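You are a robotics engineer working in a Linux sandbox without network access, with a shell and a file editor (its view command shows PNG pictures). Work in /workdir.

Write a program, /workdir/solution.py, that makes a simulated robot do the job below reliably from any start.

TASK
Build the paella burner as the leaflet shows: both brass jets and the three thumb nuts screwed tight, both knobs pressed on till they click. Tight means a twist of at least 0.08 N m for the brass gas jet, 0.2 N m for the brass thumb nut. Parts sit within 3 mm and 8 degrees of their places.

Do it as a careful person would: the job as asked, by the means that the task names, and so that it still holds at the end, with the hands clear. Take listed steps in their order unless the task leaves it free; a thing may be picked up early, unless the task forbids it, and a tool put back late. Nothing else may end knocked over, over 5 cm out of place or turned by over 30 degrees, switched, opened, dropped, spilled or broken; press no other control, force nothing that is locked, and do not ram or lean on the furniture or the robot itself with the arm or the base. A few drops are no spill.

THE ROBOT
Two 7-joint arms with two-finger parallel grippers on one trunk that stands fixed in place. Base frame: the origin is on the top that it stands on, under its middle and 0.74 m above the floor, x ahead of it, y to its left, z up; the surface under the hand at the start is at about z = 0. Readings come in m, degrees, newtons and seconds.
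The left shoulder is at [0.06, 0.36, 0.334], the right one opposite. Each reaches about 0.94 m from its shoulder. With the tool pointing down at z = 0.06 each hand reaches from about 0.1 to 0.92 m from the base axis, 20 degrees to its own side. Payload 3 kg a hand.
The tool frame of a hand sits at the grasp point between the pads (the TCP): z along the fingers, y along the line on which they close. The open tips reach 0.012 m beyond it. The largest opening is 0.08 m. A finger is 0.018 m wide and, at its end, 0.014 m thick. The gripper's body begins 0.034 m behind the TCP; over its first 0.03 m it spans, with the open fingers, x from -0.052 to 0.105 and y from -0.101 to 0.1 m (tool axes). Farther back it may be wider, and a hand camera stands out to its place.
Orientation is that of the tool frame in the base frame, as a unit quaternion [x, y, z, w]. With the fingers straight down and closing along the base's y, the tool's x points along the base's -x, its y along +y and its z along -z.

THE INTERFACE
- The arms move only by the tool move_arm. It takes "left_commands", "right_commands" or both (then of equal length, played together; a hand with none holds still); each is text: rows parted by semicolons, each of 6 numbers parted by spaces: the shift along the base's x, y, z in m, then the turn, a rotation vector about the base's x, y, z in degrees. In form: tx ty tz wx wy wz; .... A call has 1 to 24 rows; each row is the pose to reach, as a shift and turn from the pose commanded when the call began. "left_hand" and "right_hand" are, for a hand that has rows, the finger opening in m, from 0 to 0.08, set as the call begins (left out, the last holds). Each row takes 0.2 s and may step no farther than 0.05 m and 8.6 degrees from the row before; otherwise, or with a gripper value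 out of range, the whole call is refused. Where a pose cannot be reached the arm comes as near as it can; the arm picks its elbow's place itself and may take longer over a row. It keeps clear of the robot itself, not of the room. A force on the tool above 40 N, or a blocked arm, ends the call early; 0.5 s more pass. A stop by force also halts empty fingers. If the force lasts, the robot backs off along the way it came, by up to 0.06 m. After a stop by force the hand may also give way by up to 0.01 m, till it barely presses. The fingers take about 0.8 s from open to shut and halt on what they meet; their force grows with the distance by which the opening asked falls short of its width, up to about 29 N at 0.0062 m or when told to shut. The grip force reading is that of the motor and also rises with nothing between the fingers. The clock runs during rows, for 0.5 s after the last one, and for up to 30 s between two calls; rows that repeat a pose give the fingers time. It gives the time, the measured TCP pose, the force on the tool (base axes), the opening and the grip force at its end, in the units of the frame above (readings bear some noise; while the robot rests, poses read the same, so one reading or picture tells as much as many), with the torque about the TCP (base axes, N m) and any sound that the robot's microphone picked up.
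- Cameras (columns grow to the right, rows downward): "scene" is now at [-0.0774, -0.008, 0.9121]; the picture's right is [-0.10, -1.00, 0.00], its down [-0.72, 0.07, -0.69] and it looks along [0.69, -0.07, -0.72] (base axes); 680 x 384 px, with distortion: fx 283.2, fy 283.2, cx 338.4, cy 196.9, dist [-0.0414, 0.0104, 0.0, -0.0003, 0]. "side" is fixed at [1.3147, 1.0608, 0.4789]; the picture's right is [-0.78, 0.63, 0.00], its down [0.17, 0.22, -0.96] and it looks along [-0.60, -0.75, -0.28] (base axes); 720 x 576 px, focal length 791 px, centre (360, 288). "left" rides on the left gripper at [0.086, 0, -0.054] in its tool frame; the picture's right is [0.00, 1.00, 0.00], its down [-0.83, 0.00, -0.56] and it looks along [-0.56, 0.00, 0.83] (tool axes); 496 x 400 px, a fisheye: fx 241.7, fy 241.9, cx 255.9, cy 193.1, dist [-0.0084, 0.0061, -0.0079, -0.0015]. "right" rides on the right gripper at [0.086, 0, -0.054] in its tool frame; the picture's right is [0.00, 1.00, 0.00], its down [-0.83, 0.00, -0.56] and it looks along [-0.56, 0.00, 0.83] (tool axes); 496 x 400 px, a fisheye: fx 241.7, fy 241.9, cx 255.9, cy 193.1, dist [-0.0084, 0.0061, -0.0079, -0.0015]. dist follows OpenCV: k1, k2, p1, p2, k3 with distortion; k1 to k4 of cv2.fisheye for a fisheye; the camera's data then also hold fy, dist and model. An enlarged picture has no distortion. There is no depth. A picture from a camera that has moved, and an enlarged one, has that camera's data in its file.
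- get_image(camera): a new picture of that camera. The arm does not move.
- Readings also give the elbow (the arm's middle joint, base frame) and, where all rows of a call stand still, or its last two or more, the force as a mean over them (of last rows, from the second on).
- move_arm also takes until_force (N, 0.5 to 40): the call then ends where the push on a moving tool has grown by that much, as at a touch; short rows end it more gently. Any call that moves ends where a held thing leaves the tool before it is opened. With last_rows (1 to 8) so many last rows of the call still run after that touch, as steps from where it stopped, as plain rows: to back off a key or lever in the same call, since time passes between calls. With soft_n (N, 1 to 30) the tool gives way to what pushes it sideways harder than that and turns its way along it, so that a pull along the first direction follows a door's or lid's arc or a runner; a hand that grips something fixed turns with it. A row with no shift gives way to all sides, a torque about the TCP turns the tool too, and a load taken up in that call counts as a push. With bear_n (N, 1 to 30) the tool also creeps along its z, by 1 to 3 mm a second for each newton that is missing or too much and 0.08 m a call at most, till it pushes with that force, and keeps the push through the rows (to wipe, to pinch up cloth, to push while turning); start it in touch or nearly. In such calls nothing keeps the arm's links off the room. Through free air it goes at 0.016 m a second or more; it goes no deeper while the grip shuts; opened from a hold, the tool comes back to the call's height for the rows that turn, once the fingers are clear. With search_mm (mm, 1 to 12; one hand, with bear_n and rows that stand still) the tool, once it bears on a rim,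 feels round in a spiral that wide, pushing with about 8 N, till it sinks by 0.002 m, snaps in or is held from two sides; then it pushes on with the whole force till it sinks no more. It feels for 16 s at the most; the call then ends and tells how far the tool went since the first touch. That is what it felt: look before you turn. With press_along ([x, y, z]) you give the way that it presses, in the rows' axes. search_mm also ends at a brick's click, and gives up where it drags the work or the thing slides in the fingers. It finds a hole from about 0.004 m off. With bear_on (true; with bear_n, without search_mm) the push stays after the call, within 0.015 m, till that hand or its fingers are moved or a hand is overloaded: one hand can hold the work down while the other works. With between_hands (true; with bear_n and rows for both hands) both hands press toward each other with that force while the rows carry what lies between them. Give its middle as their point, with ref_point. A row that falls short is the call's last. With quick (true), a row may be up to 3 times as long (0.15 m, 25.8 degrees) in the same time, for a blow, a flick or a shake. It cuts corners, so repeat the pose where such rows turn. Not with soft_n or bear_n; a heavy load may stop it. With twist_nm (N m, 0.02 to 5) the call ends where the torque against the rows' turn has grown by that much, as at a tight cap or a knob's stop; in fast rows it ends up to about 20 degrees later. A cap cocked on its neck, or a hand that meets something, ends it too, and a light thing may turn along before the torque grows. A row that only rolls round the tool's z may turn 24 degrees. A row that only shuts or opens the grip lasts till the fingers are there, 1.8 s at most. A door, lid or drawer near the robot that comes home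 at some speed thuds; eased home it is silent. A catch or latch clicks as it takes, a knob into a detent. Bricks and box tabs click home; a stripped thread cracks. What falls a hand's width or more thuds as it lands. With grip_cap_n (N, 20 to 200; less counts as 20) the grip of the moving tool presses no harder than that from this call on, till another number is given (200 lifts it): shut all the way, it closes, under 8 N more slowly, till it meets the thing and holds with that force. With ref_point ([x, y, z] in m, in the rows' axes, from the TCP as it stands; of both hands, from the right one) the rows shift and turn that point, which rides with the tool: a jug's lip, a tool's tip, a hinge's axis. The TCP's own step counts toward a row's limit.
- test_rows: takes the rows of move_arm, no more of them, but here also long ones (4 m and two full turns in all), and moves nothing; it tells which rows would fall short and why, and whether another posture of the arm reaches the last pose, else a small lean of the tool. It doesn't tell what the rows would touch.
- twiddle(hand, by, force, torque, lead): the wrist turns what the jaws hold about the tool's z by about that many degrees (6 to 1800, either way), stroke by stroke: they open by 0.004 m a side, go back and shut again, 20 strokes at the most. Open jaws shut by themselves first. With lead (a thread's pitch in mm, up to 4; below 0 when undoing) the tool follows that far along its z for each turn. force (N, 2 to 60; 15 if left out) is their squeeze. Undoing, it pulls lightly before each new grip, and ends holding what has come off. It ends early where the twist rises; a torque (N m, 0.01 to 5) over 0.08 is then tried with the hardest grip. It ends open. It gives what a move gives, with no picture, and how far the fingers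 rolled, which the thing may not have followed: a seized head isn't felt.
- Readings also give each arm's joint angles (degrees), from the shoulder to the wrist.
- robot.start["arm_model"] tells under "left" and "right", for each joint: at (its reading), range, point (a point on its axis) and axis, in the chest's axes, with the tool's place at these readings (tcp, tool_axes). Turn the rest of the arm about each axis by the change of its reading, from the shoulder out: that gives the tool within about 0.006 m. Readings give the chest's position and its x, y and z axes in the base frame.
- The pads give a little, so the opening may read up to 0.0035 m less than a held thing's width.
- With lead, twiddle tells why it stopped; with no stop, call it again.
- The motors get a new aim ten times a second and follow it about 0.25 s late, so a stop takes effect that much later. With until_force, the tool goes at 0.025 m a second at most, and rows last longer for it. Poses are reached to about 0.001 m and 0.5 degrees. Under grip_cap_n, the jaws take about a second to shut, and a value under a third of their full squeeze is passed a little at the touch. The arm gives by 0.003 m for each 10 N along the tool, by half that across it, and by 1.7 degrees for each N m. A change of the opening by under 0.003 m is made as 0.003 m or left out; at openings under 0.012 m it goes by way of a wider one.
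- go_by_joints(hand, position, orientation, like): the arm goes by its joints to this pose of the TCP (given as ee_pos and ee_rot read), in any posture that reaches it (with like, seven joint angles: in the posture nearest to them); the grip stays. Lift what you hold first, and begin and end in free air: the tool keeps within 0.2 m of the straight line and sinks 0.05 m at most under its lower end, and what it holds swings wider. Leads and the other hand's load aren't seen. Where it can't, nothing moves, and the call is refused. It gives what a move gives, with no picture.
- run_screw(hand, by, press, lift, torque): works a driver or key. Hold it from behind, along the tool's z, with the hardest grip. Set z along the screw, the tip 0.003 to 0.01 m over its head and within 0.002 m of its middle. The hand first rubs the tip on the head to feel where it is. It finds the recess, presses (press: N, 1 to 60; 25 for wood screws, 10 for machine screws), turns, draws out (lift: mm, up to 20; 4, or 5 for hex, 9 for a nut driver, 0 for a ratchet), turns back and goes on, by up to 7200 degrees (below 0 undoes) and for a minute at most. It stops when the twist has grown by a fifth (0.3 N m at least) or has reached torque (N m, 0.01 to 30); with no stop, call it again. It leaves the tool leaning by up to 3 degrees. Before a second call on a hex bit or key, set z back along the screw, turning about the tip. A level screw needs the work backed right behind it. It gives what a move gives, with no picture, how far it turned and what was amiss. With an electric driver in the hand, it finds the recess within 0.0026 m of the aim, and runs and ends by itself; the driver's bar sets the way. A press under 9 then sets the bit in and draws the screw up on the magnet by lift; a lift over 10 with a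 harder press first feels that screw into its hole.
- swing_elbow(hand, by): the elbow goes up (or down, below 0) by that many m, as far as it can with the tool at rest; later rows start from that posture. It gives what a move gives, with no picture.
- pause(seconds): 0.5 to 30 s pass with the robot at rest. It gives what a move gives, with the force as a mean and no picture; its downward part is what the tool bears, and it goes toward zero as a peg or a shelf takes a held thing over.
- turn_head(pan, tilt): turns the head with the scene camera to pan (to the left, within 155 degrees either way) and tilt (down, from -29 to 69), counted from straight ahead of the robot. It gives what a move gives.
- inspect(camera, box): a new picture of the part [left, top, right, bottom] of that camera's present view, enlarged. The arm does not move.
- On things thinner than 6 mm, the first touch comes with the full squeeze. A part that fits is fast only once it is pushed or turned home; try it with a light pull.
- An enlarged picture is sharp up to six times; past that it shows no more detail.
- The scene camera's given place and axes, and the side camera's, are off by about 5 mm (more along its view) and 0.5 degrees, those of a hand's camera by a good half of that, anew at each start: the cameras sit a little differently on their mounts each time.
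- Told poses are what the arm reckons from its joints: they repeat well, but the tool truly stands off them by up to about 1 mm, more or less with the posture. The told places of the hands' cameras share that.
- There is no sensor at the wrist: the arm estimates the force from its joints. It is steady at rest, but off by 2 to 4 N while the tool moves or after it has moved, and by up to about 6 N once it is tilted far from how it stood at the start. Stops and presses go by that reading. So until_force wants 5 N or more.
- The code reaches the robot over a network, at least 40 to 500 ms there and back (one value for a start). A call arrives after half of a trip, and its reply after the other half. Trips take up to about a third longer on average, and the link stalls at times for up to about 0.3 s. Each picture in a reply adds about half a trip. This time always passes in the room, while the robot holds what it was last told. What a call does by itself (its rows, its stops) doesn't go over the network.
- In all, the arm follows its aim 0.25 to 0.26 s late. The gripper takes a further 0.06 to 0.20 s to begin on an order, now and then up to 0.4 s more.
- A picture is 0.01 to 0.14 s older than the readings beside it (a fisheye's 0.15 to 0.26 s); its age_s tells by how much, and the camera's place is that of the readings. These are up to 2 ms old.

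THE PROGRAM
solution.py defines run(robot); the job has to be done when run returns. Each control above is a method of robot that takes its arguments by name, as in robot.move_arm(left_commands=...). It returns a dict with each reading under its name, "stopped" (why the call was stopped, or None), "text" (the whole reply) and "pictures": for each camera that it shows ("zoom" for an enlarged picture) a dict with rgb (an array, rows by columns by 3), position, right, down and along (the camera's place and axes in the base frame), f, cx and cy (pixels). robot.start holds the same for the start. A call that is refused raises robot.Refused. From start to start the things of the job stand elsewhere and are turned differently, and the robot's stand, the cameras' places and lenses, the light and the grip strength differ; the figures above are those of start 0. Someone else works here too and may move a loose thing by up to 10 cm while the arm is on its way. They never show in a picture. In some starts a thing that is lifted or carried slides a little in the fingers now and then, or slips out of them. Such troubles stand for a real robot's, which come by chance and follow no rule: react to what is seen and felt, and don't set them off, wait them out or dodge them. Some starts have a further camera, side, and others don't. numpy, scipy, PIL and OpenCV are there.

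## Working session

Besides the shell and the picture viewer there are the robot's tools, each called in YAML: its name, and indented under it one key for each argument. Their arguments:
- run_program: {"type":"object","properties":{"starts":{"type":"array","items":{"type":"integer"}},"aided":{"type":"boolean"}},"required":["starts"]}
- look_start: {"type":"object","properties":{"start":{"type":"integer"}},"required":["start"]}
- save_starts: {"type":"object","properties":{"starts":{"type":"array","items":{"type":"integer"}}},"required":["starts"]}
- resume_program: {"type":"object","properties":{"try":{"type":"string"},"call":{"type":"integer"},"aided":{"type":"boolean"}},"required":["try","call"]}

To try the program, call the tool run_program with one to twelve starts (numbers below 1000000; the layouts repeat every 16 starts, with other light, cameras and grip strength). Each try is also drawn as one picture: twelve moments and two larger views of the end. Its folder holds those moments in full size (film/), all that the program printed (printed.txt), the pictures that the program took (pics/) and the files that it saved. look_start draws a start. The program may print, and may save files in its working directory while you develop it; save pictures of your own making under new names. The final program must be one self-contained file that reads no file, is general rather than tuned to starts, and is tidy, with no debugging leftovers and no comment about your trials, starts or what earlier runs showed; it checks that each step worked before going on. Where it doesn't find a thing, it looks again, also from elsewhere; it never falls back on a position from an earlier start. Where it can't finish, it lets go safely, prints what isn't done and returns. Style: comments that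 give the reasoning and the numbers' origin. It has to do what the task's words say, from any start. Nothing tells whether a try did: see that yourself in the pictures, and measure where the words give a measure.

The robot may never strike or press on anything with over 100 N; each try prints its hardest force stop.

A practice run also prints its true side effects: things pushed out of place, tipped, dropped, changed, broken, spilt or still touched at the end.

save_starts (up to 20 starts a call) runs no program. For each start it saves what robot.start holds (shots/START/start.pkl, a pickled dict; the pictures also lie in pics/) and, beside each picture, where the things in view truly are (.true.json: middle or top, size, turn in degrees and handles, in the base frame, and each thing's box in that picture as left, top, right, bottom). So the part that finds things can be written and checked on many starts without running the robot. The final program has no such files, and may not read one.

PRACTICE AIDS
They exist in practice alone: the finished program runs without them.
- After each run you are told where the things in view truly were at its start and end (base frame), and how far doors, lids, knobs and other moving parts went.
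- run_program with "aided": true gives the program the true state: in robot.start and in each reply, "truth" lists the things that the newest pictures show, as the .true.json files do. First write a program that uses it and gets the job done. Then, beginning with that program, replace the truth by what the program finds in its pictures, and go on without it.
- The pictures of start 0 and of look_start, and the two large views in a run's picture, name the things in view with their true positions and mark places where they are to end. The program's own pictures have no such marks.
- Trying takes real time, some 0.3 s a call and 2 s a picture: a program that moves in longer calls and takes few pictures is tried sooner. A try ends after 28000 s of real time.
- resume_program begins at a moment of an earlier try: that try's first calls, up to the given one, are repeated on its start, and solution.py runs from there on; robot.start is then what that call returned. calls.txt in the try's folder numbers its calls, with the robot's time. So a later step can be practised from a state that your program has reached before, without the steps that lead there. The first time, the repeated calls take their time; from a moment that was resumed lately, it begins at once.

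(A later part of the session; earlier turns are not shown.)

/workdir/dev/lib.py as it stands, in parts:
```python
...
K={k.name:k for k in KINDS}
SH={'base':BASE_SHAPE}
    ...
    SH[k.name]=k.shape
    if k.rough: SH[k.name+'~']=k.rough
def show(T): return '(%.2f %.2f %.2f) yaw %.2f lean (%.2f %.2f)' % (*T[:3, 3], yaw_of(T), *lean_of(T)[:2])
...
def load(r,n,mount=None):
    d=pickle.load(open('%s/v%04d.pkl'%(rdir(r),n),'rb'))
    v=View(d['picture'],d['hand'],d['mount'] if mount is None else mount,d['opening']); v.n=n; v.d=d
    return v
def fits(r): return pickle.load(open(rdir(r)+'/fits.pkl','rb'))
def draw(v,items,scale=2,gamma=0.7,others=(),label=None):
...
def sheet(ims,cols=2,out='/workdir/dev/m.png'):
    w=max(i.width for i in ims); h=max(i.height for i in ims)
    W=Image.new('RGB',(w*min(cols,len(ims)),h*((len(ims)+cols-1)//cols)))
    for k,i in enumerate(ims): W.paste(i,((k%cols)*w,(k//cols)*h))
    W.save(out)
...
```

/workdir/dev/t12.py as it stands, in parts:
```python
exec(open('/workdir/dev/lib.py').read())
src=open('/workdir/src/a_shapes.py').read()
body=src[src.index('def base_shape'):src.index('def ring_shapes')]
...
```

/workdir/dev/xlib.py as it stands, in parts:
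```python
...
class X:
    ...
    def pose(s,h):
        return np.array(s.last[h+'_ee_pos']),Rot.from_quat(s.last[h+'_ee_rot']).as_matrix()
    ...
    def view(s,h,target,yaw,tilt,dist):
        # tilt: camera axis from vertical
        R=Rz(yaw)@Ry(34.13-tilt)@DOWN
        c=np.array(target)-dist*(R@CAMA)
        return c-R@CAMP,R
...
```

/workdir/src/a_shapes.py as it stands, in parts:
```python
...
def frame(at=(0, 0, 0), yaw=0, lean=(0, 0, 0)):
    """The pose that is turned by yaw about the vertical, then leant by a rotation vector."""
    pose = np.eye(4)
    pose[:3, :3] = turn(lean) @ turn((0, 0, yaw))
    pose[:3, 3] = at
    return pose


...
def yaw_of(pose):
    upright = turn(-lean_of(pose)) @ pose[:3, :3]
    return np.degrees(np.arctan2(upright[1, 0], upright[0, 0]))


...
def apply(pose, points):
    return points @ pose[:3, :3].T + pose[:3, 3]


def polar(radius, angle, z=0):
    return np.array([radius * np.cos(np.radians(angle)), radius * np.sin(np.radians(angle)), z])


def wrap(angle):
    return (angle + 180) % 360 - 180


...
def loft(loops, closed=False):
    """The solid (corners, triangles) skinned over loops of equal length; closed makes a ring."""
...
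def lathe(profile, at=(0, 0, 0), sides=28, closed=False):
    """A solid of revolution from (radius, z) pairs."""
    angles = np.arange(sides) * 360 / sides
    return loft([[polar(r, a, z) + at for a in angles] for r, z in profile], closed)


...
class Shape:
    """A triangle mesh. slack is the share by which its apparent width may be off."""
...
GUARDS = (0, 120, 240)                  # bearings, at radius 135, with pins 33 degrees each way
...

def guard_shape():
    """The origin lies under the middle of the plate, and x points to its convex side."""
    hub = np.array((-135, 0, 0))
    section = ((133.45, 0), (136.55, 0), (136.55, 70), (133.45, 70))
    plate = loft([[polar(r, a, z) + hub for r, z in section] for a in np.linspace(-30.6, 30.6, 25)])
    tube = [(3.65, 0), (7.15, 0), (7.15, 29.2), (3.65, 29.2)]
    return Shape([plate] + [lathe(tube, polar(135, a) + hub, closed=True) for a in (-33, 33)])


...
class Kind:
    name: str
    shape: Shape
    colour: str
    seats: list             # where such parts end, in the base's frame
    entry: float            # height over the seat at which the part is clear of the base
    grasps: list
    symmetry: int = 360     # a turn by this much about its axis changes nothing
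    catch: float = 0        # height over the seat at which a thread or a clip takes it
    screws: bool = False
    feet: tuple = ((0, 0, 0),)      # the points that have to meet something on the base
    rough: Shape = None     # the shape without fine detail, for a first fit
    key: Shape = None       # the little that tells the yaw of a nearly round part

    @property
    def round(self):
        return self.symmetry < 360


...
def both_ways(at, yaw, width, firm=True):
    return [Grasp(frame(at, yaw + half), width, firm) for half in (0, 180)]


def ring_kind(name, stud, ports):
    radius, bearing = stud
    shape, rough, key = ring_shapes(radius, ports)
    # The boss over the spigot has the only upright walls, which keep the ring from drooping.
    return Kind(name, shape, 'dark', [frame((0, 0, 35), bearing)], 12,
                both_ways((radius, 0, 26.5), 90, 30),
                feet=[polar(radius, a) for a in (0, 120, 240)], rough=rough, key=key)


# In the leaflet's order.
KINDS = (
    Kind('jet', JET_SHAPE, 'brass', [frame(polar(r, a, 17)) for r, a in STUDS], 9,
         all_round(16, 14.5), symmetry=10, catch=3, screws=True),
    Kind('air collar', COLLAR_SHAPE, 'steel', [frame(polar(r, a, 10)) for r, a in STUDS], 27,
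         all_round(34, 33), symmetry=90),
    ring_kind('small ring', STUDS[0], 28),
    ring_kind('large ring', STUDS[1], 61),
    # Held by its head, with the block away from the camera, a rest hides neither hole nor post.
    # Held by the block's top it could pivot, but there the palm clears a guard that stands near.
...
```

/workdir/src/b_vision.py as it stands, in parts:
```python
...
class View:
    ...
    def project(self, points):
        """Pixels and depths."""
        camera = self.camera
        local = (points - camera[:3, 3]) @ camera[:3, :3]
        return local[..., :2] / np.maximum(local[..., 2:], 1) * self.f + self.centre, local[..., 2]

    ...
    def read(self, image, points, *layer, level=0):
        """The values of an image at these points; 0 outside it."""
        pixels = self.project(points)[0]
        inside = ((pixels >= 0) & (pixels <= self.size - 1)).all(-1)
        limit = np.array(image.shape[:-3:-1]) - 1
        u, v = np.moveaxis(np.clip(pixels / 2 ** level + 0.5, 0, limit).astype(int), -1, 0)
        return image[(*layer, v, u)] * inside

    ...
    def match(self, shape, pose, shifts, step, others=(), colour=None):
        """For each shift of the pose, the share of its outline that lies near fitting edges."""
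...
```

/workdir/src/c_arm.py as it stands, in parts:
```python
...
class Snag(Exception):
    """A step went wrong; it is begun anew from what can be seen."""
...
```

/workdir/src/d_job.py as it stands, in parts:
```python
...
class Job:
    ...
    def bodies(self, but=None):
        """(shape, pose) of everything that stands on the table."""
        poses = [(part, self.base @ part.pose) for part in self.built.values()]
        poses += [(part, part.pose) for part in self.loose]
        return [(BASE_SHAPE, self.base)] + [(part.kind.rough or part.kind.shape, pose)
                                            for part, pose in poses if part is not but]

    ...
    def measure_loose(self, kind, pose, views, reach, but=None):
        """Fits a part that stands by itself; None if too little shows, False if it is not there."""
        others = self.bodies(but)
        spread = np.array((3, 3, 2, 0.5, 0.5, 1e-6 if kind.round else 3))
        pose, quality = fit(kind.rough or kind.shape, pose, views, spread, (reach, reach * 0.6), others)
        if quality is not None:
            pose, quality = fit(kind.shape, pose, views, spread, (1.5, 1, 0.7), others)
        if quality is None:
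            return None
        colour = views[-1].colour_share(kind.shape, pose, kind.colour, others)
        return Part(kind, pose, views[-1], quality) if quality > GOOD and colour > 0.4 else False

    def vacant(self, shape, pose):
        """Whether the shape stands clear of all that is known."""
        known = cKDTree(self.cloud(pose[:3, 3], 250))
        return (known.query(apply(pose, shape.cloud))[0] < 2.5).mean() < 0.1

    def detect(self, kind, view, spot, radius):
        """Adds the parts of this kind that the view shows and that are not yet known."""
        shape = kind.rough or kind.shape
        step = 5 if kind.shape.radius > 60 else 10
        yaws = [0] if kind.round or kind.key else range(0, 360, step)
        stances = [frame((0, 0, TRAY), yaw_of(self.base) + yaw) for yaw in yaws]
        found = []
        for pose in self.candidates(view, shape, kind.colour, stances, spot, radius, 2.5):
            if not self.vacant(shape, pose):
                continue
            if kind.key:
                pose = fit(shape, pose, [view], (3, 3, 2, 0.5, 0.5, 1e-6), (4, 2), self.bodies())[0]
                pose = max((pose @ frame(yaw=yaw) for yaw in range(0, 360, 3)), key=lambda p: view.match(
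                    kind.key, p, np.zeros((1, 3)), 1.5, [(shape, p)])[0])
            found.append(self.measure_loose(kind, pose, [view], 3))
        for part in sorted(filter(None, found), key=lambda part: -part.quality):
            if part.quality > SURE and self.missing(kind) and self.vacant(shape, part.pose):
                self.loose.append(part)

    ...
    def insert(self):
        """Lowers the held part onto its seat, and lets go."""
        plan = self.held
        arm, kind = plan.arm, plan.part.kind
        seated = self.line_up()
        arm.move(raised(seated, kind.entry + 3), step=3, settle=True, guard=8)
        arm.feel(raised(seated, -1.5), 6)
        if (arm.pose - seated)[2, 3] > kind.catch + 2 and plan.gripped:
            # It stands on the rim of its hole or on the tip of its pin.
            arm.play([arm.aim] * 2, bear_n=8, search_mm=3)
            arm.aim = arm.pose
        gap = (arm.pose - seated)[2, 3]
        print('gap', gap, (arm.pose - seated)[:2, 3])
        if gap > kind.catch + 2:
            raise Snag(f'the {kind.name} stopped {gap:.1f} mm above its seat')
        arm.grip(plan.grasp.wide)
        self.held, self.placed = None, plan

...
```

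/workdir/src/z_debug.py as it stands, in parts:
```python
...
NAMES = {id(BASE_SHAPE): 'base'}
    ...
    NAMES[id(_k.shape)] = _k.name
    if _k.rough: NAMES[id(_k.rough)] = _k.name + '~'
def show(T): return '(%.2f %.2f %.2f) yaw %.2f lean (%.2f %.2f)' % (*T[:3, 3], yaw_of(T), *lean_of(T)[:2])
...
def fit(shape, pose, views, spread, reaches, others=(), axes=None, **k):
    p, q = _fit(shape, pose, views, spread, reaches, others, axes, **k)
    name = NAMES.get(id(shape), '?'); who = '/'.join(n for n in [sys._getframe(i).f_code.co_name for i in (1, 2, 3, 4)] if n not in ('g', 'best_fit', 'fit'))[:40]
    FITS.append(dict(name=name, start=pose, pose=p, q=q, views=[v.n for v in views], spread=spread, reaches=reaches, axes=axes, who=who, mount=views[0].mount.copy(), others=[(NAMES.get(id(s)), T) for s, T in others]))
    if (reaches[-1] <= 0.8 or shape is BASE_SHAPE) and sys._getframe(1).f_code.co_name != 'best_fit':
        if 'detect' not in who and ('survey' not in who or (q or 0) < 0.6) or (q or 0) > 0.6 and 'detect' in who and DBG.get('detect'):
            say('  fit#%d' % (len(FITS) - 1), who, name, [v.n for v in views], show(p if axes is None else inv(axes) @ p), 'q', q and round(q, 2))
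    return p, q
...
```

```bash
cd /workdir; cp -r src src_v2; python3 - <<'E'
import re
p='/workdir/src/a_shapes.py'; s=open(p).read()
s=s.replace('''def guard_shape():
    """The origin lies under the middle of the plate, and x points to its convex side."""
    hub = np.array((-135, 0, 0))
    section = ((133.45, 0), (136.55, 0), (136.55, 70), (133.45, 70))
    plate = loft([[polar(r, a, z) + hub for r, z in section] for a in np.linspace(-30.6, 30.6, 25)])
    tube = [(3.65, 0), (7.15, 0), (7.15, 29.2), (3.65, 29.2)]
    return Shape([plate] + [lathe(tube, polar(135, a) + hub, closed=True) for a in (-33, 33)])
''','''def along_guard(angle):
    """The shift and turn along a guard's arc, which is one of radius 135."""
    return frame(polar(135, angle) - (135, 0, 0), angle)


def guard_shapes():
    """The guard, and its sleeves alone. The origin lies under its middle; x is the convex side."""
    section = np.array(((-1.55, 0, 0), (1.55, 0, 0), (1.55, 0, 70), (-1.55, 0, 70)))
    plate = loft([apply(along_guard(a), section) for a in np.linspace(-30.6, 30.6, 25)])
    tube = [(3.65, 0), (7.15, 0), (7.15, 29.2), (3.65, 29.2)]
    sleeves = [lathe(tube, along_guard(a)[:3, 3], closed=True) for a in (-33, 33)]
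    return Shape([plate] + sleeves), Shape(sleeves)
''')
s=s.replace('''    key: Shape = None       # the little that tells the yaw of a nearly round part
''','''    twins: list = None      # moves, in its own frame, after which it looks nearly the same
    key: Shape = None       # the little that tells these apart
''')
s=s.replace('''                feet=[polar(radius, a) for a in (0, 120, 240)], rough=rough, key=key)
''','''                feet=[polar(radius, a) for a in (0, 120, 240)], rough=rough,
                twins=[frame(yaw=a) for a in range(0, 360, 3)], key=key)


def guard_kind():
    shape, key = guard_shapes()
    grasps = [grasp for a in (0, -5, 5)
              for grasp in both_ways(along_guard(a)[:3, 3] + (0, 0, 64), a + 90, 3)]
    return Kind('wind guard', shape, 'steel', [frame(polar(135, a, 10), a) for a in GUARDS], 20,
                grasps, feet=[along_guard(a)[:3, 3] for a in (-33, 33)],
                twins=[along_guard(a) for a in np.arange(-20, 20.1, 0.8)], key=key)
''')
s=re.sub(r"    Kind\('wind guard', guard_shape\(\).*?\(-33, 33\)\]\),\n","    guard_kind(),\n",s,flags=re.S)
open(p,'w').write(s)
E
cat > /tmp/a.py <<'E'
exec(open('/workdir/dev/lib.py').read())
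def scores(kind,pose,views):
    sh=kind.rough or kind.shape
    return np.array([np.mean([v.match(kind.key,pose@t,np.zeros((1,3)),1.5,[(sh,pose@t)])[0] for v in views]) for t in kind.twins])
for s in (5,2,3,4):
    r='025_start%d'%s; F=fits(r)
    print('== start',s)
    for i,f in enumerate(F):
        k=K.get(f['name'])
        if k and k.key and f['reaches'][-1]<=0.8 and 'measure_loose' in f['who'] and (f['q'] or 0)>0.42 and ('detect' not in f['who'] or s==5):
            vs=[load(r,n,f['mount']) for n in f['views']]
            t=time.time(); sc=scores(k,f['pose'],vs); idn=25 if k.name=='wind guard' else 0
            far=np.array([norm((k.twins[j]-k.twins[sc.argmax()])[:3,3])>6 or abs(wrap(yaw_of(k.twins[j])-yaw_of(k.twins[sc.argmax()])))>8 for j in range(len(sc))])
            print(i,k.name,f['who'][14:20],f['views'],'q %.2f'%f['q'],'id %.2f best %.2f at %d second %.2f'%(sc[idn],sc.max(),sc.argmax()-idn,sc[far].max()),'%.1fs'%(time.time()-t))
E
python3 /tmp/a.py | cut -c1-150 | awk '{printf "%s%s", $0, (NR%2? "  |  ":"\n")}'
```

```text
== start 5  |  4 large ring detect [16] q 0.97 id 0.91 best 0.91 at 0 second 0.33 0.4s
23 wind guard detect [16] q 0.46 id 0.35 best 0.37 at 4 second 0.35 0.1s  |  26 small ring detect [16] q 0.97 id 0.85 best 0.85 at 0 second 0.45 0.5s
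38 small ring detect [16] q 0.50 id 0.69 best 0.69 at 0 second 0.56 0.5s  |  72 wind guard detect [31] q 0.84 id 0.82 best 0.82 at 0 second 0.38 0.1s
74 wind guard detect [31] q 0.49 id 0.64 best 0.64 at 0 second 0.36 0.1s  |  76 wind guard detect [31] q 0.76 id 0.32 best 0.77 at -7 second 0.36 0.1s
78 wind guard detect [31] q 0.65 id 0.32 best 0.80 at -8 second 0.36 0.1s  |  80 wind guard detect [31] q 0.65 id 0.24 best 0.80 at 10 second 0.39 0.1s
82 wind guard detect [31] q 0.57 id 0.23 best 0.84 at -8 second 0.33 0.1s  |  84 wind guard detect [31] q 0.65 id 0.17 best 0.77 at 10 second 0.35 0.1s
86 wind guard detect [31] q 0.58 id 0.22 best 0.77 at -21 second 0.35 0.1s  |  90 wind guard detect [31] q 0.64 id 0.28 best 0.78 at -16 second 0.34 0.1s
130 wind guard survey [34] q 0.61 id 0.21 best 0.86 at -6 second 0.31 0.1s  |  132 wind guard detect [34] q 0.57 id 0.21 best 0.90 at -21 second 0.38 0.1s
134 wind guard detect [34] q 0.56 id 0.30 best 0.90 at -15 second 0.40 0.1s  |  136 wind guard detect [34] q 0.55 id 0.20 best 0.38 at -21 second 0.30 0.1s
138 wind guard detect [34] q 0.51 id 0.00 best 0.16 at 15 second 0.14 0.1s  |  140 wind guard detect [34] q 0.46 id 0.01 best 0.23 at 21 second 0.18 0.1s
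142 wind guard detect [34] q 0.46 id 0.04 best 0.16 at -24 second 0.11 0.1s  |  144 wind guard detect [34] q 0.51 id 0.12 best 0.22 at 14 second 0.15 0.1s
146 wind guard detect [34] q 0.46 id 0.05 best 0.21 at 8 second 0.16 0.1s  |  148 wind guard detect [34] q 0.42 id 0.28 best 0.28 at 0 second 0.18 0.1s
222 wind guard survey [44] q 0.93 id 0.85 best 0.85 at 0 second 0.34 0.1s  |  224 wind guard survey [44] q 0.74 id 0.32 best 0.77 at -7 second 0.33 0.1s
240 wind guard detect [44] q 0.70 id 0.35 best 0.79 at -7 second 0.35 0.1s  |  242 wind guard detect [44] q 0.50 id 0.53 best 0.53 at 0 second 0.43 0.1s
302 large ring survey [291] q 0.97 id 0.86 best 0.86 at 0 second 0.28 0.4s  |  304 small ring survey [291] q 0.93 id 0.81 best 0.81 at 0 second 0.41 0.5s
306 small ring pick/f [294] q 0.92 id 0.84 best 0.84 at 0 second 0.33 0.4s  |  308 small ring pick/f [291, 294] q 0.84 id 0.81 best 0.81 at 0 second 0.34 0.9s
314 large ring survey [312] q 0.96 id 0.89 best 0.89 at 0 second 0.31 0.4s  |  316 large ring pick/f [315] q 0.91 id 0.80 best 0.80 at 0 second 0.56 0.4s
318 large ring pick/f [312, 315] q 0.94 id 0.83 best 0.83 at 0 second 0.40 0.8s  |  340 wind guard survey [357] q 0.76 id 0.79 best 0.79 at 0 second 0.36 0.1s
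362 wind guard survey [381] q 0.86 id 0.84 best 0.84 at 0 second 0.25 0.1s  |  364 wind guard survey [381] q 0.55 id 0.12 best 0.73 at -7 second 0.23 0.1s
388 wind guard survey [424] q 0.81 id 0.86 best 0.86 at 0 second 0.30 0.1s  |  390 wind guard survey [424] q 0.69 id 0.31 best 0.81 at -7 second 0.35 0.1s
408 wind guard survey [501] q 0.89 id 0.91 best 0.91 at 0 second 0.40 0.1s  |  440 wind guard survey [657] q 0.88 id 0.83 best 0.83 at 0 second 0.35 0.1s
442 wind guard survey [657] q 0.72 id 0.30 best 0.82 at -7 second 0.30 0.1s  |  446 wind guard survey [657] q 0.57 id 0.15 best 0.86 at -7 second 0.21 0.1s
448 wind guard pick/f [660] q 0.91 id 0.87 best 0.87 at 0 second 0.35 0.1s  |  450 wind guard pick/f [657, 660] q 0.88 id 0.85 best 0.85 at 0 second 0.27 0.3s
456 wind guard survey [679] q 0.64 id 0.24 best 0.80 at -7 second 0.33 0.1s  |  458 wind guard survey [679] q 0.66 id 0.41 best 0.73 at -8 second 0.47 0.1s
460 wind guard pick/f [682] q 0.65 id 0.25 best 0.76 at -7 second 0.43 0.1s  |  462 wind guard pick/f [679, 682] q 0.66 id 0.31 best 0.76 at -7 second 0.34 0.3s
534 wind guard survey [739] q 0.77 id 0.34 best 0.89 at -7 second 0.42 0.1s  |  540 wind guard survey [739] q 0.61 id 0.25 best 0.79 at -8 second 0.30 0.1s
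542 wind guard pick/f [742] q 0.56 id 0.14 best 0.78 at -7 second 0.70 0.1s  |  544 wind guard pick/f [739, 742] q 0.57 id 0.20 best 0.76 at -7 second 0.43 0.3s
654 wind guard survey [800] q 0.76 id 0.45 best 0.83 at -7 second 0.47 0.1s  |  660 wind guard survey [800] q 0.58 id 0.14 best 0.80 at -9 second 0.27 0.1s
662 wind guard pick/f [803] q 0.50 id 0.17 best 0.75 at -9 second 0.64 0.1s  |  664 wind guard pick/f [800, 803] q 0.54 id 0.14 best 0.74 at -9 second 0.42 0.3s
701 wind guard detect [835] q 0.90 id 0.78 best 0.78 at 0 second 0.45 0.1s  |  703 wind guard detect [835] q 0.70 id 0.31 best 0.63 at 7 second 0.43 0.1s
705 wind guard detect [835] q 0.72 id 0.43 best 0.62 at -7 second 0.43 0.1s  |  707 wind guard detect [835] q 0.65 id 0.36 best 0.63 at -12 second 0.44 0.1s
709 wind guard detect [835] q 0.61 id 0.16 best 0.59 at 12 second 0.42 0.1s  |  711 wind guard detect [835] q 0.61 id 0.24 best 0.65 at -17 second 0.43 0.1s
713 wind guard detect [835] q 0.54 id 0.16 best 0.60 at 19 second 0.42 0.2s  |  715 wind guard detect [835] q 0.63 id 0.30 best 0.64 at -23 second 0.41 0.2s
717 wind guard detect [835] q 0.55 id 0.21 best 0.44 at -22 second 0.35 0.1s  |  719 wind guard pick/f [838] q 0.92 id 0.92 best 0.92 at 0 second 0.55 0.1s
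721 wind guard pick/f [835, 838] q 0.93 id 0.86 best 0.86 at 0 second 0.36 0.3s  |  727 wind guard survey [856] q 0.69 id 0.30 best 0.78 at -7 second 0.39 0.1s
731 wind guard pick/f [859] q 0.66 id 0.35 best 0.77 at -7 second 0.35 0.1s  |  733 wind guard pick/f [856, 859] q 0.65 id 0.29 best 0.78 at -7 second 0.30 0.3s
812 wind guard detect [917] q 0.89 id 0.83 best 0.83 at 0 second 0.33 0.1s  |  816 wind guard detect [917] q 0.67 id 0.26 best 0.80 at 10 second 0.38 0.1s
818 wind guard detect [917] q 0.66 id 0.21 best 0.83 at -11 second 0.34 0.1s  |  820 wind guard detect [917] q 0.59 id 0.13 best 0.78 at -17 second 0.32 0.1s
822 wind guard detect [917] q 0.55 id 0.13 best 0.81 at 17 second 0.33 0.1s  |  826 wind guard detect [917] q 0.52 id 0.06 best 0.81 at 24 second 0.33 0.1s
832 wind guard pick/f [920] q 0.94 id 0.89 best 0.89 at 0 second 0.50 0.1s  |  834 wind guard pick/f [917, 920] q 0.91 id 0.85 best 0.85 at 0 second 0.35 0.3s
== start 2  |  203 large ring survey [285] q 0.96 id 0.85 best 0.85 at 0 second 0.30 0.4s
205 small ring survey [285] q 0.94 id 0.86 best 0.86 at 0 second 0.39 0.5s  |  207 small ring pick/f [288] q 0.91 id 0.83 best 0.83 at 0 second 0.38 0.5s
209 small ring pick/f [285, 288] q 0.90 id 0.85 best 0.85 at 0 second 0.35 1.0s  |  215 large ring survey [306] q 0.95 id 0.88 best 0.88 at 0 second 0.36 0.4s
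217 large ring pick/f [309] q 0.93 id 0.82 best 0.82 at 0 second 0.64 0.4s  |  219 large ring pick/f [306, 309] q 0.94 id 0.82 best 0.82 at 0 second 0.44 0.8s
239 wind guard survey [351] q 0.86 id 0.81 best 0.81 at 0 second 0.37 0.1s  |  261 wind guard survey [374] q 0.78 id 0.78 best 0.78 at 0 second 0.29 0.1s
263 wind guard survey [374] q 0.85 id 0.77 best 0.77 at 0 second 0.35 0.1s  |  295 wind guard survey [425] q 0.93 id 0.91 best 0.91 at 0 second 0.38 0.1s
345 wind guard survey [659] q 0.90 id 0.80 best 0.80 at 0 second 0.36 0.1s  |  347 wind guard survey [659] q 0.80 id 0.85 best 0.85 at 0 second 0.16 0.1s
349 wind guard survey [659] q 0.89 id 0.83 best 0.83 at 0 second 0.31 0.1s  |  355 wind guard pick/f [662] q 0.93 id 0.87 best 0.87 at 0 second 0.49 0.2s
357 wind guard pick/f [659, 662] q 0.90 id 0.84 best 0.84 at 0 second 0.31 0.3s  |  363 wind guard survey [681] q 0.93 id 0.85 best 0.85 at 0 second 0.33 0.1s
365 wind guard survey [681] q 0.90 id 0.81 best 0.81 at 0 second 0.37 0.1s  |  371 wind guard pick/f [684] q 0.94 id 0.87 best 0.87 at 0 second 0.42 0.1s
373 wind guard pick/f [681, 684] q 0.92 id 0.86 best 0.86 at 0 second 0.31 0.3s  |  379 wind guard survey [702] q 0.87 id 0.80 best 0.80 at 0 second 0.35 0.1s
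381 wind guard pick/f [705] q 0.90 id 0.82 best 0.82 at 0 second 0.52 0.1s  |  383 wind guard pick/f [702, 705] q 0.88 id 0.81 best 0.81 at 0 second 0.35 0.3s
== start 3  |  176 large ring survey [288] q 0.96 id 0.86 best 0.86 at 0 second 0.29 0.4s
178 small ring survey [288] q 0.92 id 0.81 best 0.81 at 0 second 0.41 0.6s  |  180 small ring pick/f [291] q 0.91 id 0.84 best 0.84 at 0 second 0.37 0.5s
182 small ring pick/f [288, 291] q 0.92 id 0.83 best 0.83 at 0 second 0.38 1.0s  |  188 large ring survey [309] q 0.94 id 0.84 best 0.84 at 0 second 0.33 0.5s
190 large ring pick/f [312] q 0.89 id 0.80 best 0.80 at 0 second 0.60 0.4s  |  192 large ring pick/f [309, 312] q 0.92 id 0.83 best 0.83 at 0 second 0.42 0.8s
208 wind guard survey [337] q 0.85 id 0.86 best 0.86 at 0 second 0.25 0.1s  |  222 wind guard survey [339] q 0.91 id 0.60 best 0.60 at 0 second 0.26 0.1s
224 wind guard survey [339] q 0.91 id 0.88 best 0.88 at 0 second 0.27 0.1s  |  238 wind guard survey [342] q 0.82 id 0.77 best 0.77 at 0 second 0.30 0.1s
262 wind guard survey [365] q 0.90 id 0.87 best 0.87 at 0 second 0.24 0.1s  |  264 wind guard survey [365] q 0.87 id 0.88 best 0.88 at 0 second 0.28 0.1s
290 wind guard survey [406] q 0.87 id 0.87 best 0.87 at 0 second 0.27 0.1s  |  302 wind guard survey [425] q 0.93 id 0.83 best 0.83 at 0 second 0.22 0.1s
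312 wind guard survey [439] q 0.87 id 0.88 best 0.88 at 0 second 0.26 0.1s  |  340 wind guard survey [441] q 0.88 id 0.86 best 0.86 at 0 second 0.21 0.1s
354 wind guard survey [464] q 0.93 id 0.90 best 0.90 at 0 second 0.20 0.1s  |  356 wind guard survey [464] q 0.94 id 0.83 best 0.83 at 0 second 0.30 0.1s
392 wind guard survey [619] q 0.94 id 0.87 best 0.87 at 0 second 0.26 0.1s  |  406 wind guard survey [697] q 0.92 id 0.83 best 0.83 at 0 second 0.31 0.1s
408 wind guard survey [697] q 0.93 id 0.87 best 0.87 at 0 second 0.27 0.1s  |  410 wind guard survey [697] q 0.81 id 0.87 best 0.87 at 0 second 0.22 0.1s
414 wind guard pick/f [700] q 0.96 id 0.94 best 0.94 at 0 second 0.34 0.1s  |  416 wind guard pick/f [697, 700] q 0.95 id 0.89 best 0.89 at 0 second 0.24 0.2s
422 wind guard survey [719] q 0.92 id 0.82 best 0.82 at 0 second 0.24 0.1s  |  424 wind guard survey [719] q 0.89 id 0.78 best 0.78 at 0 second 0.30 0.1s
426 wind guard pick/f [722] q 0.90 id 0.86 best 0.86 at 0 second 0.29 0.1s  |  428 wind guard pick/f [719, 722] q 0.85 id 0.81 best 0.81 at 0 second 0.24 0.2s
434 wind guard survey [741] q 0.90 id 0.81 best 0.81 at 0 second 0.30 0.1s  |  438 wind guard pick/f [744] q 0.90 id 0.82 best 0.82 at 0 second 0.40 0.1s
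440 wind guard pick/f [741, 744] q 0.90 id 0.82 best 0.82 at 0 second 0.27 0.2s  |  == start 4
140 wind guard survey [33] q 0.87 id 0.89 best 0.89 at 0 second 0.35 0.1s  |  220 wind guard survey [44] q 0.94 id 0.81 best 0.81 at 0 second 0.24 0.1s
222 wind guard survey [44] q 0.94 id 0.81 best 0.81 at 0 second 0.36 0.1s  |  298 large ring survey [291] q 0.96 id 0.87 best 0.87 at 0 second 0.36 0.4s
300 small ring survey [291] q 0.93 id 0.83 best 0.83 at 0 second 0.44 0.5s  |  302 small ring pick/f [294] q 0.88 id 0.88 best 0.88 at 0 second 0.33 0.5s
304 small ring pick/f [291, 294] q 0.89 id 0.83 best 0.83 at 0 second 0.35 1.0s  |  310 large ring survey [312] q 0.96 id 0.87 best 0.87 at 0 second 0.34 0.3s
312 large ring pick/f [315] q 0.93 id 0.79 best 0.79 at 0 second 0.62 0.3s  |  314 large ring pick/f [312, 315] q 0.89 id 0.78 best 0.78 at 0 second 0.43 0.7s
339 wind guard survey [361] q 0.82 id 0.88 best 0.88 at 0 second 0.31 0.1s  |  361 wind guard survey [383] q 0.87 id 0.88 best 0.88 at 0 second 0.26 0.1s
363 wind guard survey [383] q 0.82 id 0.83 best 0.83 at 0 second 0.22 0.1s  |  377 wind guard survey [396] q 0.88 id 0.75 best 0.75 at 0 second 0.40 0.1s
379 wind guard survey [396] q 0.79 id 0.81 best 0.81 at 0 second 0.28 0.1s  |  391 wind guard survey [399] q 0.86 id 0.87 best 0.87 at 0 second 0.29 0.1s
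393 wind guard survey [399] q 0.78 id 0.78 best 0.78 at 0 second 0.23 0.1s  |  417 wind guard survey [442] q 0.83 id 0.85 best 0.85 at 0 second 0.28 0.1s
419 wind guard survey [442] q 0.93 id 0.93 best 0.93 at 0 second 0.25 0.1s  |  427 wind guard survey [442] q 0.92 id 0.91 best 0.91 at 0 second 0.24 0.1s
457 wind guard survey [596] q 0.89 id 0.90 best 0.90 at 0 second 0.21 0.1s  |  471 wind guard survey [674] q 0.92 id 0.85 best 0.85 at 0 second 0.33 0.1s
473 wind guard survey [674] q 0.92 id 0.83 best 0.83 at 0 second 0.25 0.1s  |  477 wind guard survey [674] q 0.83 id 0.84 best 0.84 at 0 second 0.14 0.1s
479 wind guard pick/f [677] q 0.96 id 0.90 best 0.90 at 0 second 0.28 0.1s  |  481 wind guard pick/f [674, 677] q 0.95 id 0.87 best 0.87 at 0 second 0.24 0.2s
487 wind guard survey [696] q 0.89 id 0.85 best 0.85 at 0 second 0.19 0.1s  |  489 wind guard survey [696] q 0.89 id 0.81 best 0.81 at 0 second 0.26 0.1s
491 wind guard pick/f [699] q 0.91 id 0.91 best 0.91 at 0 second 0.34 0.1s  |  493 wind guard pick/f [696, 699] q 0.89 id 0.86 best 0.86 at 0 second 0.24 0.3s
502 wind guard survey [721] q 0.89 id 0.80 best 0.80 at 0 second 0.28 0.1s  |  506 wind guard pick/f [724] q 0.88 id 0.85 best 0.85 at 0 second 0.53 0.1s
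508 wind guard pick/f [721, 724] q 0.90 id 0.83 best 0.83 at 0 second 0.30 0.2s  |  
```

```bash
cd /workdir; python3 - <<'E'
p='/workdir/src/d_job.py'; s=open(p).read()
s=s.replace('''        pose, quality = fit(kind.rough or kind.shape, pose, views, spread, (reach, reach * 0.6), others)
        if quality is not None:
''','''        pose, quality = fit(kind.rough, pose, views, spread, (reach, reach * 0.6), others)
        if quality is not None and kind.key:
            pose = max((pose @ twin for twin in kind.twins), key=lambda twin: views[-1].match(
                kind.key, twin, np.zeros((1, 3)), 1.5, [(kind.rough, twin)])[0])
        if quality is not None:
''')
s=s.replace('''        shape = kind.rough or kind.shape
        step = 5 if kind.shape.radius > 60 else 10
        yaws = [0] if kind.round or kind.key else range(0, 360, step)
''','''        shape = kind.rough
        step = 5 if kind.shape.radius > 60 else 10
        yaws = [0] if kind.round or kind.rough is not kind.shape else range(0, 360, step)
''')
s=s.replace('''            if not self.vacant(shape, pose):
                continue
            if kind.key:
                pose = fit(shape, pose, [view], (3, 3, 2, 0.5, 0.5, 1e-6), (4, 2), self.bodies())[0]
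                pose = max((pose @ frame(yaw=yaw) for yaw in range(0, 360, 3)), key=lambda p: view.match(
                    kind.key, p, np.zeros((1, 3)), 1.5, [(shape, p)])[0])
            found.append(self.measure_loose(kind, pose, [view], 3))
''','''            if self.vacant(shape, pose):
                found.append(self.measure_loose(kind, pose, [view], 3.5))
''')
s=s.replace('''[(part.kind.rough or part.kind.shape, pose)
                                            for part, pose in poses if part is not but]''','''[(part.kind.rough, pose)
                                            for part, pose in poses if part is not but]''')
s=s.replace('''        gap = (arm.pose - seated)[2, 3]
        print('gap', gap, (arm.pose - seated)[:2, 3])
        if gap > kind.catch + 2:
            raise Snag(f'the {kind.name} stopped {gap:.1f} mm above its seat')
''','''        aside, gap = norm((arm.pose - seated)[:2, 3]), (arm.pose - seated)[2, 3]
        print('gap', gap, (arm.pose - seated)[:2, 3])
        if gap > kind.catch + 2 or aside > 3.2:
            raise Snag(f'the {kind.name} stopped {gap:.1f} mm above and {aside:.1f} mm beside its seat')
''')
open(p,'w').write(s)
p='/workdir/src/a_shapes.py'; s=open(p).read()
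s=s.replace('''    key: Shape = None       # the little that tells these apart

''','''    key: Shape = None       # the little that tells these apart

    def __post_init__(self):
        self.rough = self.rough or self.shape

''')
open(p,'w').write(s)
p='/workdir/src/z_debug.py'; s=open(p).read()
s=s.replace("if _k.rough: NAMES","if _k.rough is not _k.shape: NAMES")
open(p,'w').write(s)
E
sed -i "s/if k.rough: SH/if k.rough is not k.shape: SH/" dev/lib.py
cat > /tmp/a.py <<'E'
exec(open('/workdir/dev/lib.py').read())
import collections
D=collections.defaultdict(list)
for s in (2,3,4,5):
    F=fits('025_start%d'%s); last=None
    G=collections.defaultdict(float)
    for i,f in enumerate(F):
        if f['reaches'][-1]<=0.8 and f['name']!='base' and f['q'] is not None:
            w='pick' if 'pick' in f['who'] else 'held' if 'held' in f['who'] else 'secure' if 'secure' in f['who'] else 'detect' if 'detect' in f['who'] else 'survey'
            if w in('held','secure'): G[f['name'],w,tuple(f['views'])]=max(G[f['name'],w,tuple(f['views'])],f['q'])
            elif w!='detect': D[f['name'],w].append(f['q'])
    for (n,w,_),q in G.items(): D[n,w].append(q)
for k in sorted(D): print(k,len(D[k]),np.percentile(D[k],[0,10,50,100]))
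E
python3 /tmp/a.py; grep -h -B3 -A3 search_mm runs/025_start[24]/printed.txt | cut -c1-330; grep -h -m1 -B3 -A3 search_mm runs/025_start5/printed.txt | cut -c1-330
```

```text
('air collar', 'held') 8 [0.92 0.94 0.97 0.98]
('air collar', 'pick') 16 [0.55 0.58 0.89 0.97]
('air collar', 'secure') 8 [0.91 0.92 0.93 0.94]
('air collar', 'survey') 29 [0.81 0.83 0.88 0.94]
('jet', 'held') 8 [0.8  0.81 0.82 0.86]
('jet', 'pick') 16 [0.74 0.77 0.79 0.85]
('jet', 'secure') 16 [0.79 0.83 0.84 0.88]
('jet', 'survey') 12 [0.86 0.86 0.9  0.95]
('knob', 'held') 8 [0.69 0.7  0.71 0.76]
('knob', 'pick') 18 [0.64 0.65 0.67 0.75]
('knob', 'secure') 16 [0.67 0.68 0.73 0.77]
('knob', 'survey') 75 [0.63 0.74 0.85 0.93]
('large ring', 'held') 5 [0.9  0.91 0.91 0.93]
('large ring', 'pick') 8 [0.89 0.89 0.93 0.94]
('large ring', 'secure') 4 [0.94 0.94 0.94 0.94]
('large ring', 'survey') 8 [0.94 0.94 0.96 0.97]
('pan rest', 'held') 12 [0.85 0.85 0.89 0.94]
('pan rest', 'pick') 40 [0.06 0.82 0.88 0.98]
('pan rest', 'secure') 12 [0.83 0.84 0.89 0.91]
('pan rest', 'survey') 47 [0.81 0.85 0.92 0.99]
('small ring', 'held') 4 [0.9  0.9  0.91 0.93]
('small ring', 'pick') 8 [0.84 0.87 0.91 0.92]
('small ring', 'secure') 4 [0.94 0.95 0.96 0.97]
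('small ring', 'survey') 4 [0.92 0.92 0.93 0.94]
('thumb nut', 'held') 12 [0.86 0.87 0.9  0.93]
('thumb nut', 'pick') 24 [0.79 0.8  0.82 0.87]
('thumb nut', 'secure') 24 [0.82 0.84 0.86 0.89]
('thumb nut', 'survey') 43 [0.45 0.62 0.8  0.91]
('wind guard', 'held') 29 [0.75 0.78 0.8  0.98]
('wind guard', 'pick') 32 [0.5  0.58 0.9  0.96]
('wind guard', 'secure') 14 [0.43 0.6  0.97 0.98]
('wind guard', 'survey') 70 [0.2  0.64 0.87 0.94]
[413 772s]   fit#290 (0 of 1) measure_held pan rest [412, 413] (-0.42 0.29 -13.49) yaw -0.09 lean (0.58 0.84) q 0.88
[413 772s]   fit#291 measure_base/line_up/insert/advance base [412, 413] (533.76 27.37 0.21) yaw 0.37 lean (0.00 0.02) q 0.83
[415 780s] move_arm right {'until_force': 6} (411.40 26.80 88.10) yaw 0.34 lean (-0.57 -1.03) w 23.5 F [0.3, -1.5, -0.9] T [0.09, 0.21, 0.13] ["stopped in row 15 (right hand): the force on the tool changed by as much as was asked; the commanded pose now lies on the row's line, as far along as the tool got"]
[416 798s] move_arm right {'bear_n': 8, 'search_mm': 3} (411.00 26.20 79.10) yaw 0.23 lean (-0.46 -0.69) w 23.5 F [-3.8, -1.3, 9.9] T [0.01, 0.18, 0.13] ['the right tool went since the first touch: [-0.0004, 0.0001, -0.0003]']
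gap -0.64312222431046 [-1.   -0.23]
[417 800s] == checkpoint secure
[420 802s]   fit#292 measure_base/secure/advance base [419, 420] (532.87 26.85 0.07) yaw 0.54 lean (0.01 0.02) q 0.85
--
[738 1428s]   fit#400 (4 of 20) measure_held knob [737, 738] (0.59 0.06 -17.63) yaw -29.99 lean (0.52 0.49) q 0.7
[738 1428s]   fit#416 measure_base/line_up/insert/advance base [737, 738] (531.89 25.47 -0.08) yaw 0.39 lean (-0.02 0.03) q 0.91
[740 1434s] move_arm left {'until_force': 6} (705.90 -8.10 62.90) yaw -29.55 lean (-0.64 -0.19) w 29.5 F [-0.1, 1.2, -0.2] T [-0.09, 0.14, -0.05] ["stopped in row 7 (left hand): the force on the tool changed by as much as was asked; the commanded pose now lies on the row's line, as far along as the tool got"]
[741 1439s] move_arm left {'bear_n': 8, 'search_mm': 3} (705.20 -7.60 55.10) yaw -29.55 lean (-1.07 -0.90) w 29.3 F [0.6, 1.4, 1.8] T [-0.15, 0.26, 0.16] ['the left tool went since the first touch: [-0.001, 0.0004, 0.0001]', 'stopped in row 2 (left hand): it sank and bears again, or is held from two sides; the commanded pose is 
gap 1.2269169157685909 [-0.36  0.26]
[742 1440s] == checkpoint secure
[745 1442s]   fit#417 measure_base/secure/advance base [744, 745] (531.77 25.38 -0.08) yaw 0.34 lean (0.01 0.02) q 0.91
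--
[608 1179s]   fit#464 (0 of 1) measure_held thumb nut [607, 608] (-0.21 -0.01 -16.38) yaw 89.89 lean (-0.38 -0.08) q 0.93
[608 1179s]   fit#465 measure_base/line_up/insert/advance base [607, 608] (507.47 -69.78 -0.41) yaw -0.01 lean (-0.02 0.01) q 0.85
[610 1184s] move_arm left {'until_force': 6} (385.90 -70.30 103.30) yaw 10.33 lean (0.11 0.01) w 22.2 F [-2.6, -1.0, 1.1] T [0.36, -0.22, -0.13] ["stopped in row 7 (left hand): the force on the tool changed by as much as was asked; the commanded pose now lies on the row's line, as far along as the tool got"]
[611 1195s] move_arm left {'bear_n': 8, 'search_mm': 3} (384.80 -69.30 99.30) yaw 10.55 lean (-0.28 -0.72) w 22.2 F [-1.5, -2.0, 0.4] T [0.5, -0.07, 0.08] ['the left tool went since the first touch: [-0.0005, 0.0005, -0.0001]', 'stopped in row 2 (left hand): it sank and bears again, or is held from two sides; the commanded pose 
gap 5.814519866183247 [-0.93  0.48]
[612 1196s] == checkpoint secure
[615 1198s]   fit#466 measure_base/secure/advance base [614, 615] (507.25 -69.80 -0.30) yaw -0.04 lean (-0.01 0.05) q 0.84
[412 742s]   fit#383 (0 of 1) measure_held pan rest [411, 412] (-0.93 -0.06 -14.32) yaw -0.04 lean (-0.18 -0.11) q 0.91
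[412 742s]   fit#384 measure_base/line_up/insert/advance base [411, 412] (514.59 -76.67 0.17) yaw 2.97 lean (0.02 -0.07) q 0.85
[414 748s] move_arm right {'until_force': 6} (393.10 -83.20 88.90) yaw 2.98 lean (0.47 -0.33) w 23.7 F [-0.9, 0.2, -2.9] T [-0.09, 0.14, 0.0] ["stopped in row 15 (right hand): the force on the tool changed by as much as was asked; the commanded pose now lies on the row's line, as far along as the tool got"]
[415 751s] move_arm right {'bear_n': 8, 'search_mm': 3} (393.40 -83.10 80.00) yaw 3.09 lean (0.00 -0.11) w 23.7 F [-0.7, -0.8, -2.0] T [0.06, 0.22, 0.02] ['the right tool went since the first touch: [0.0001, -0.0002, -0.0082]', 'stopped in row 2 (right hand): it sank and bears again, or is held from two sides; the commanded pose
gap -0.343253800446206 [-0.21 -0.14]
[416 752s] == checkpoint secure
[419 754s]   fit#385 measure_base/secure/advance base [418, 419] (514.67 -76.47 0.06) yaw 3.03 lean (0.01 -0.08) q 0.86
```

```bash
cd /workdir; cat > /tmp/a.py <<'E'
exec(open('/workdir/dev/lib.py').read())
ims=[]
for s in (2,3,4,5):
    r='025_start%d'%s; F=fits(r)
    for i,f in enumerate(F):
        if f['reaches'][-1]<=0.8 and f['q'] is not None and len(f['views'])==1 and (('pick' in f['who'] and f['name']=='air collar' and f['q']<0.7) or ('survey' in f['who'] and 'detect' not in f['who'] and f['name']=='thumb nut' and f['q']<0.58) or ('pick' in f['who'] and f['name']=='knob' and f['q']<0.66)):
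            print(s,i,f['name'],f['who'],f['views'],show(f['pose']),f['q'])
            v=load(r,f['views'][0],f['mount']); im=draw(v,[(SH[f['name']],f['pose'])],1.0 if 'pick' in f['who'] else 3,label='s%d %d'%(s,i))
            if 'pick' not in f['who']:
                u,w=v.project(f['pose'][:3,3])[0]*3; im=im.crop((u-200,w-200,u+200,w+200))
            ims.append(im)
sheet(ims[:9],3)
E
python3 /tmp/a.py
```

```text
2 195 air collar measure_loose/pick/fetch [267] (657.24 -259.98 0.63) yaw 0.37 lean (0.74 2.66) 0.6006224066390041
2 251 thumb nut measure_loose/survey/fetch/advance [351] (484.38 426.78 2.77) yaw 0.14 lean (0.04 0.02) 0.5488372093023256
3 250 thumb nut measure_loose/survey/fetch/advance [342] (485.01 327.96 2.74) yaw -0.18 lean (0.13 0.10) 0.5238095238095238
3 487 knob measure_loose/pick/fetch [797] (657.20 327.12 3.67) yaw -0.18 lean (-0.14 -0.17) 0.6584564860426929
4 280 air collar measure_loose/pick/fetch [251] (657.34 -360.37 0.28) yaw -0.47 lean (0.99 2.28) 0.6071055381400209
4 290 air collar measure_loose/pick/fetch [272] (657.24 -295.50 0.24) yaw -0.46 lean (1.09 2.24) 0.6002087682672234
4 518 knob measure_loose/pick/fetch [747] (632.08 270.72 3.33) yaw -0.03 lean (-0.07 -0.22) 0.6561461794019934
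4 555 knob measure_loose/pick/fetch [778] (631.33 333.34 3.41) yaw -0.03 lean (-0.17 -0.19) 0.638752052545156
5 352 thumb nut measure_loose/survey/fetch/advance [357] (475.67 338.21 2.47) yaw 2.86 lean (0.06 0.11) 0.44680851063829785
```

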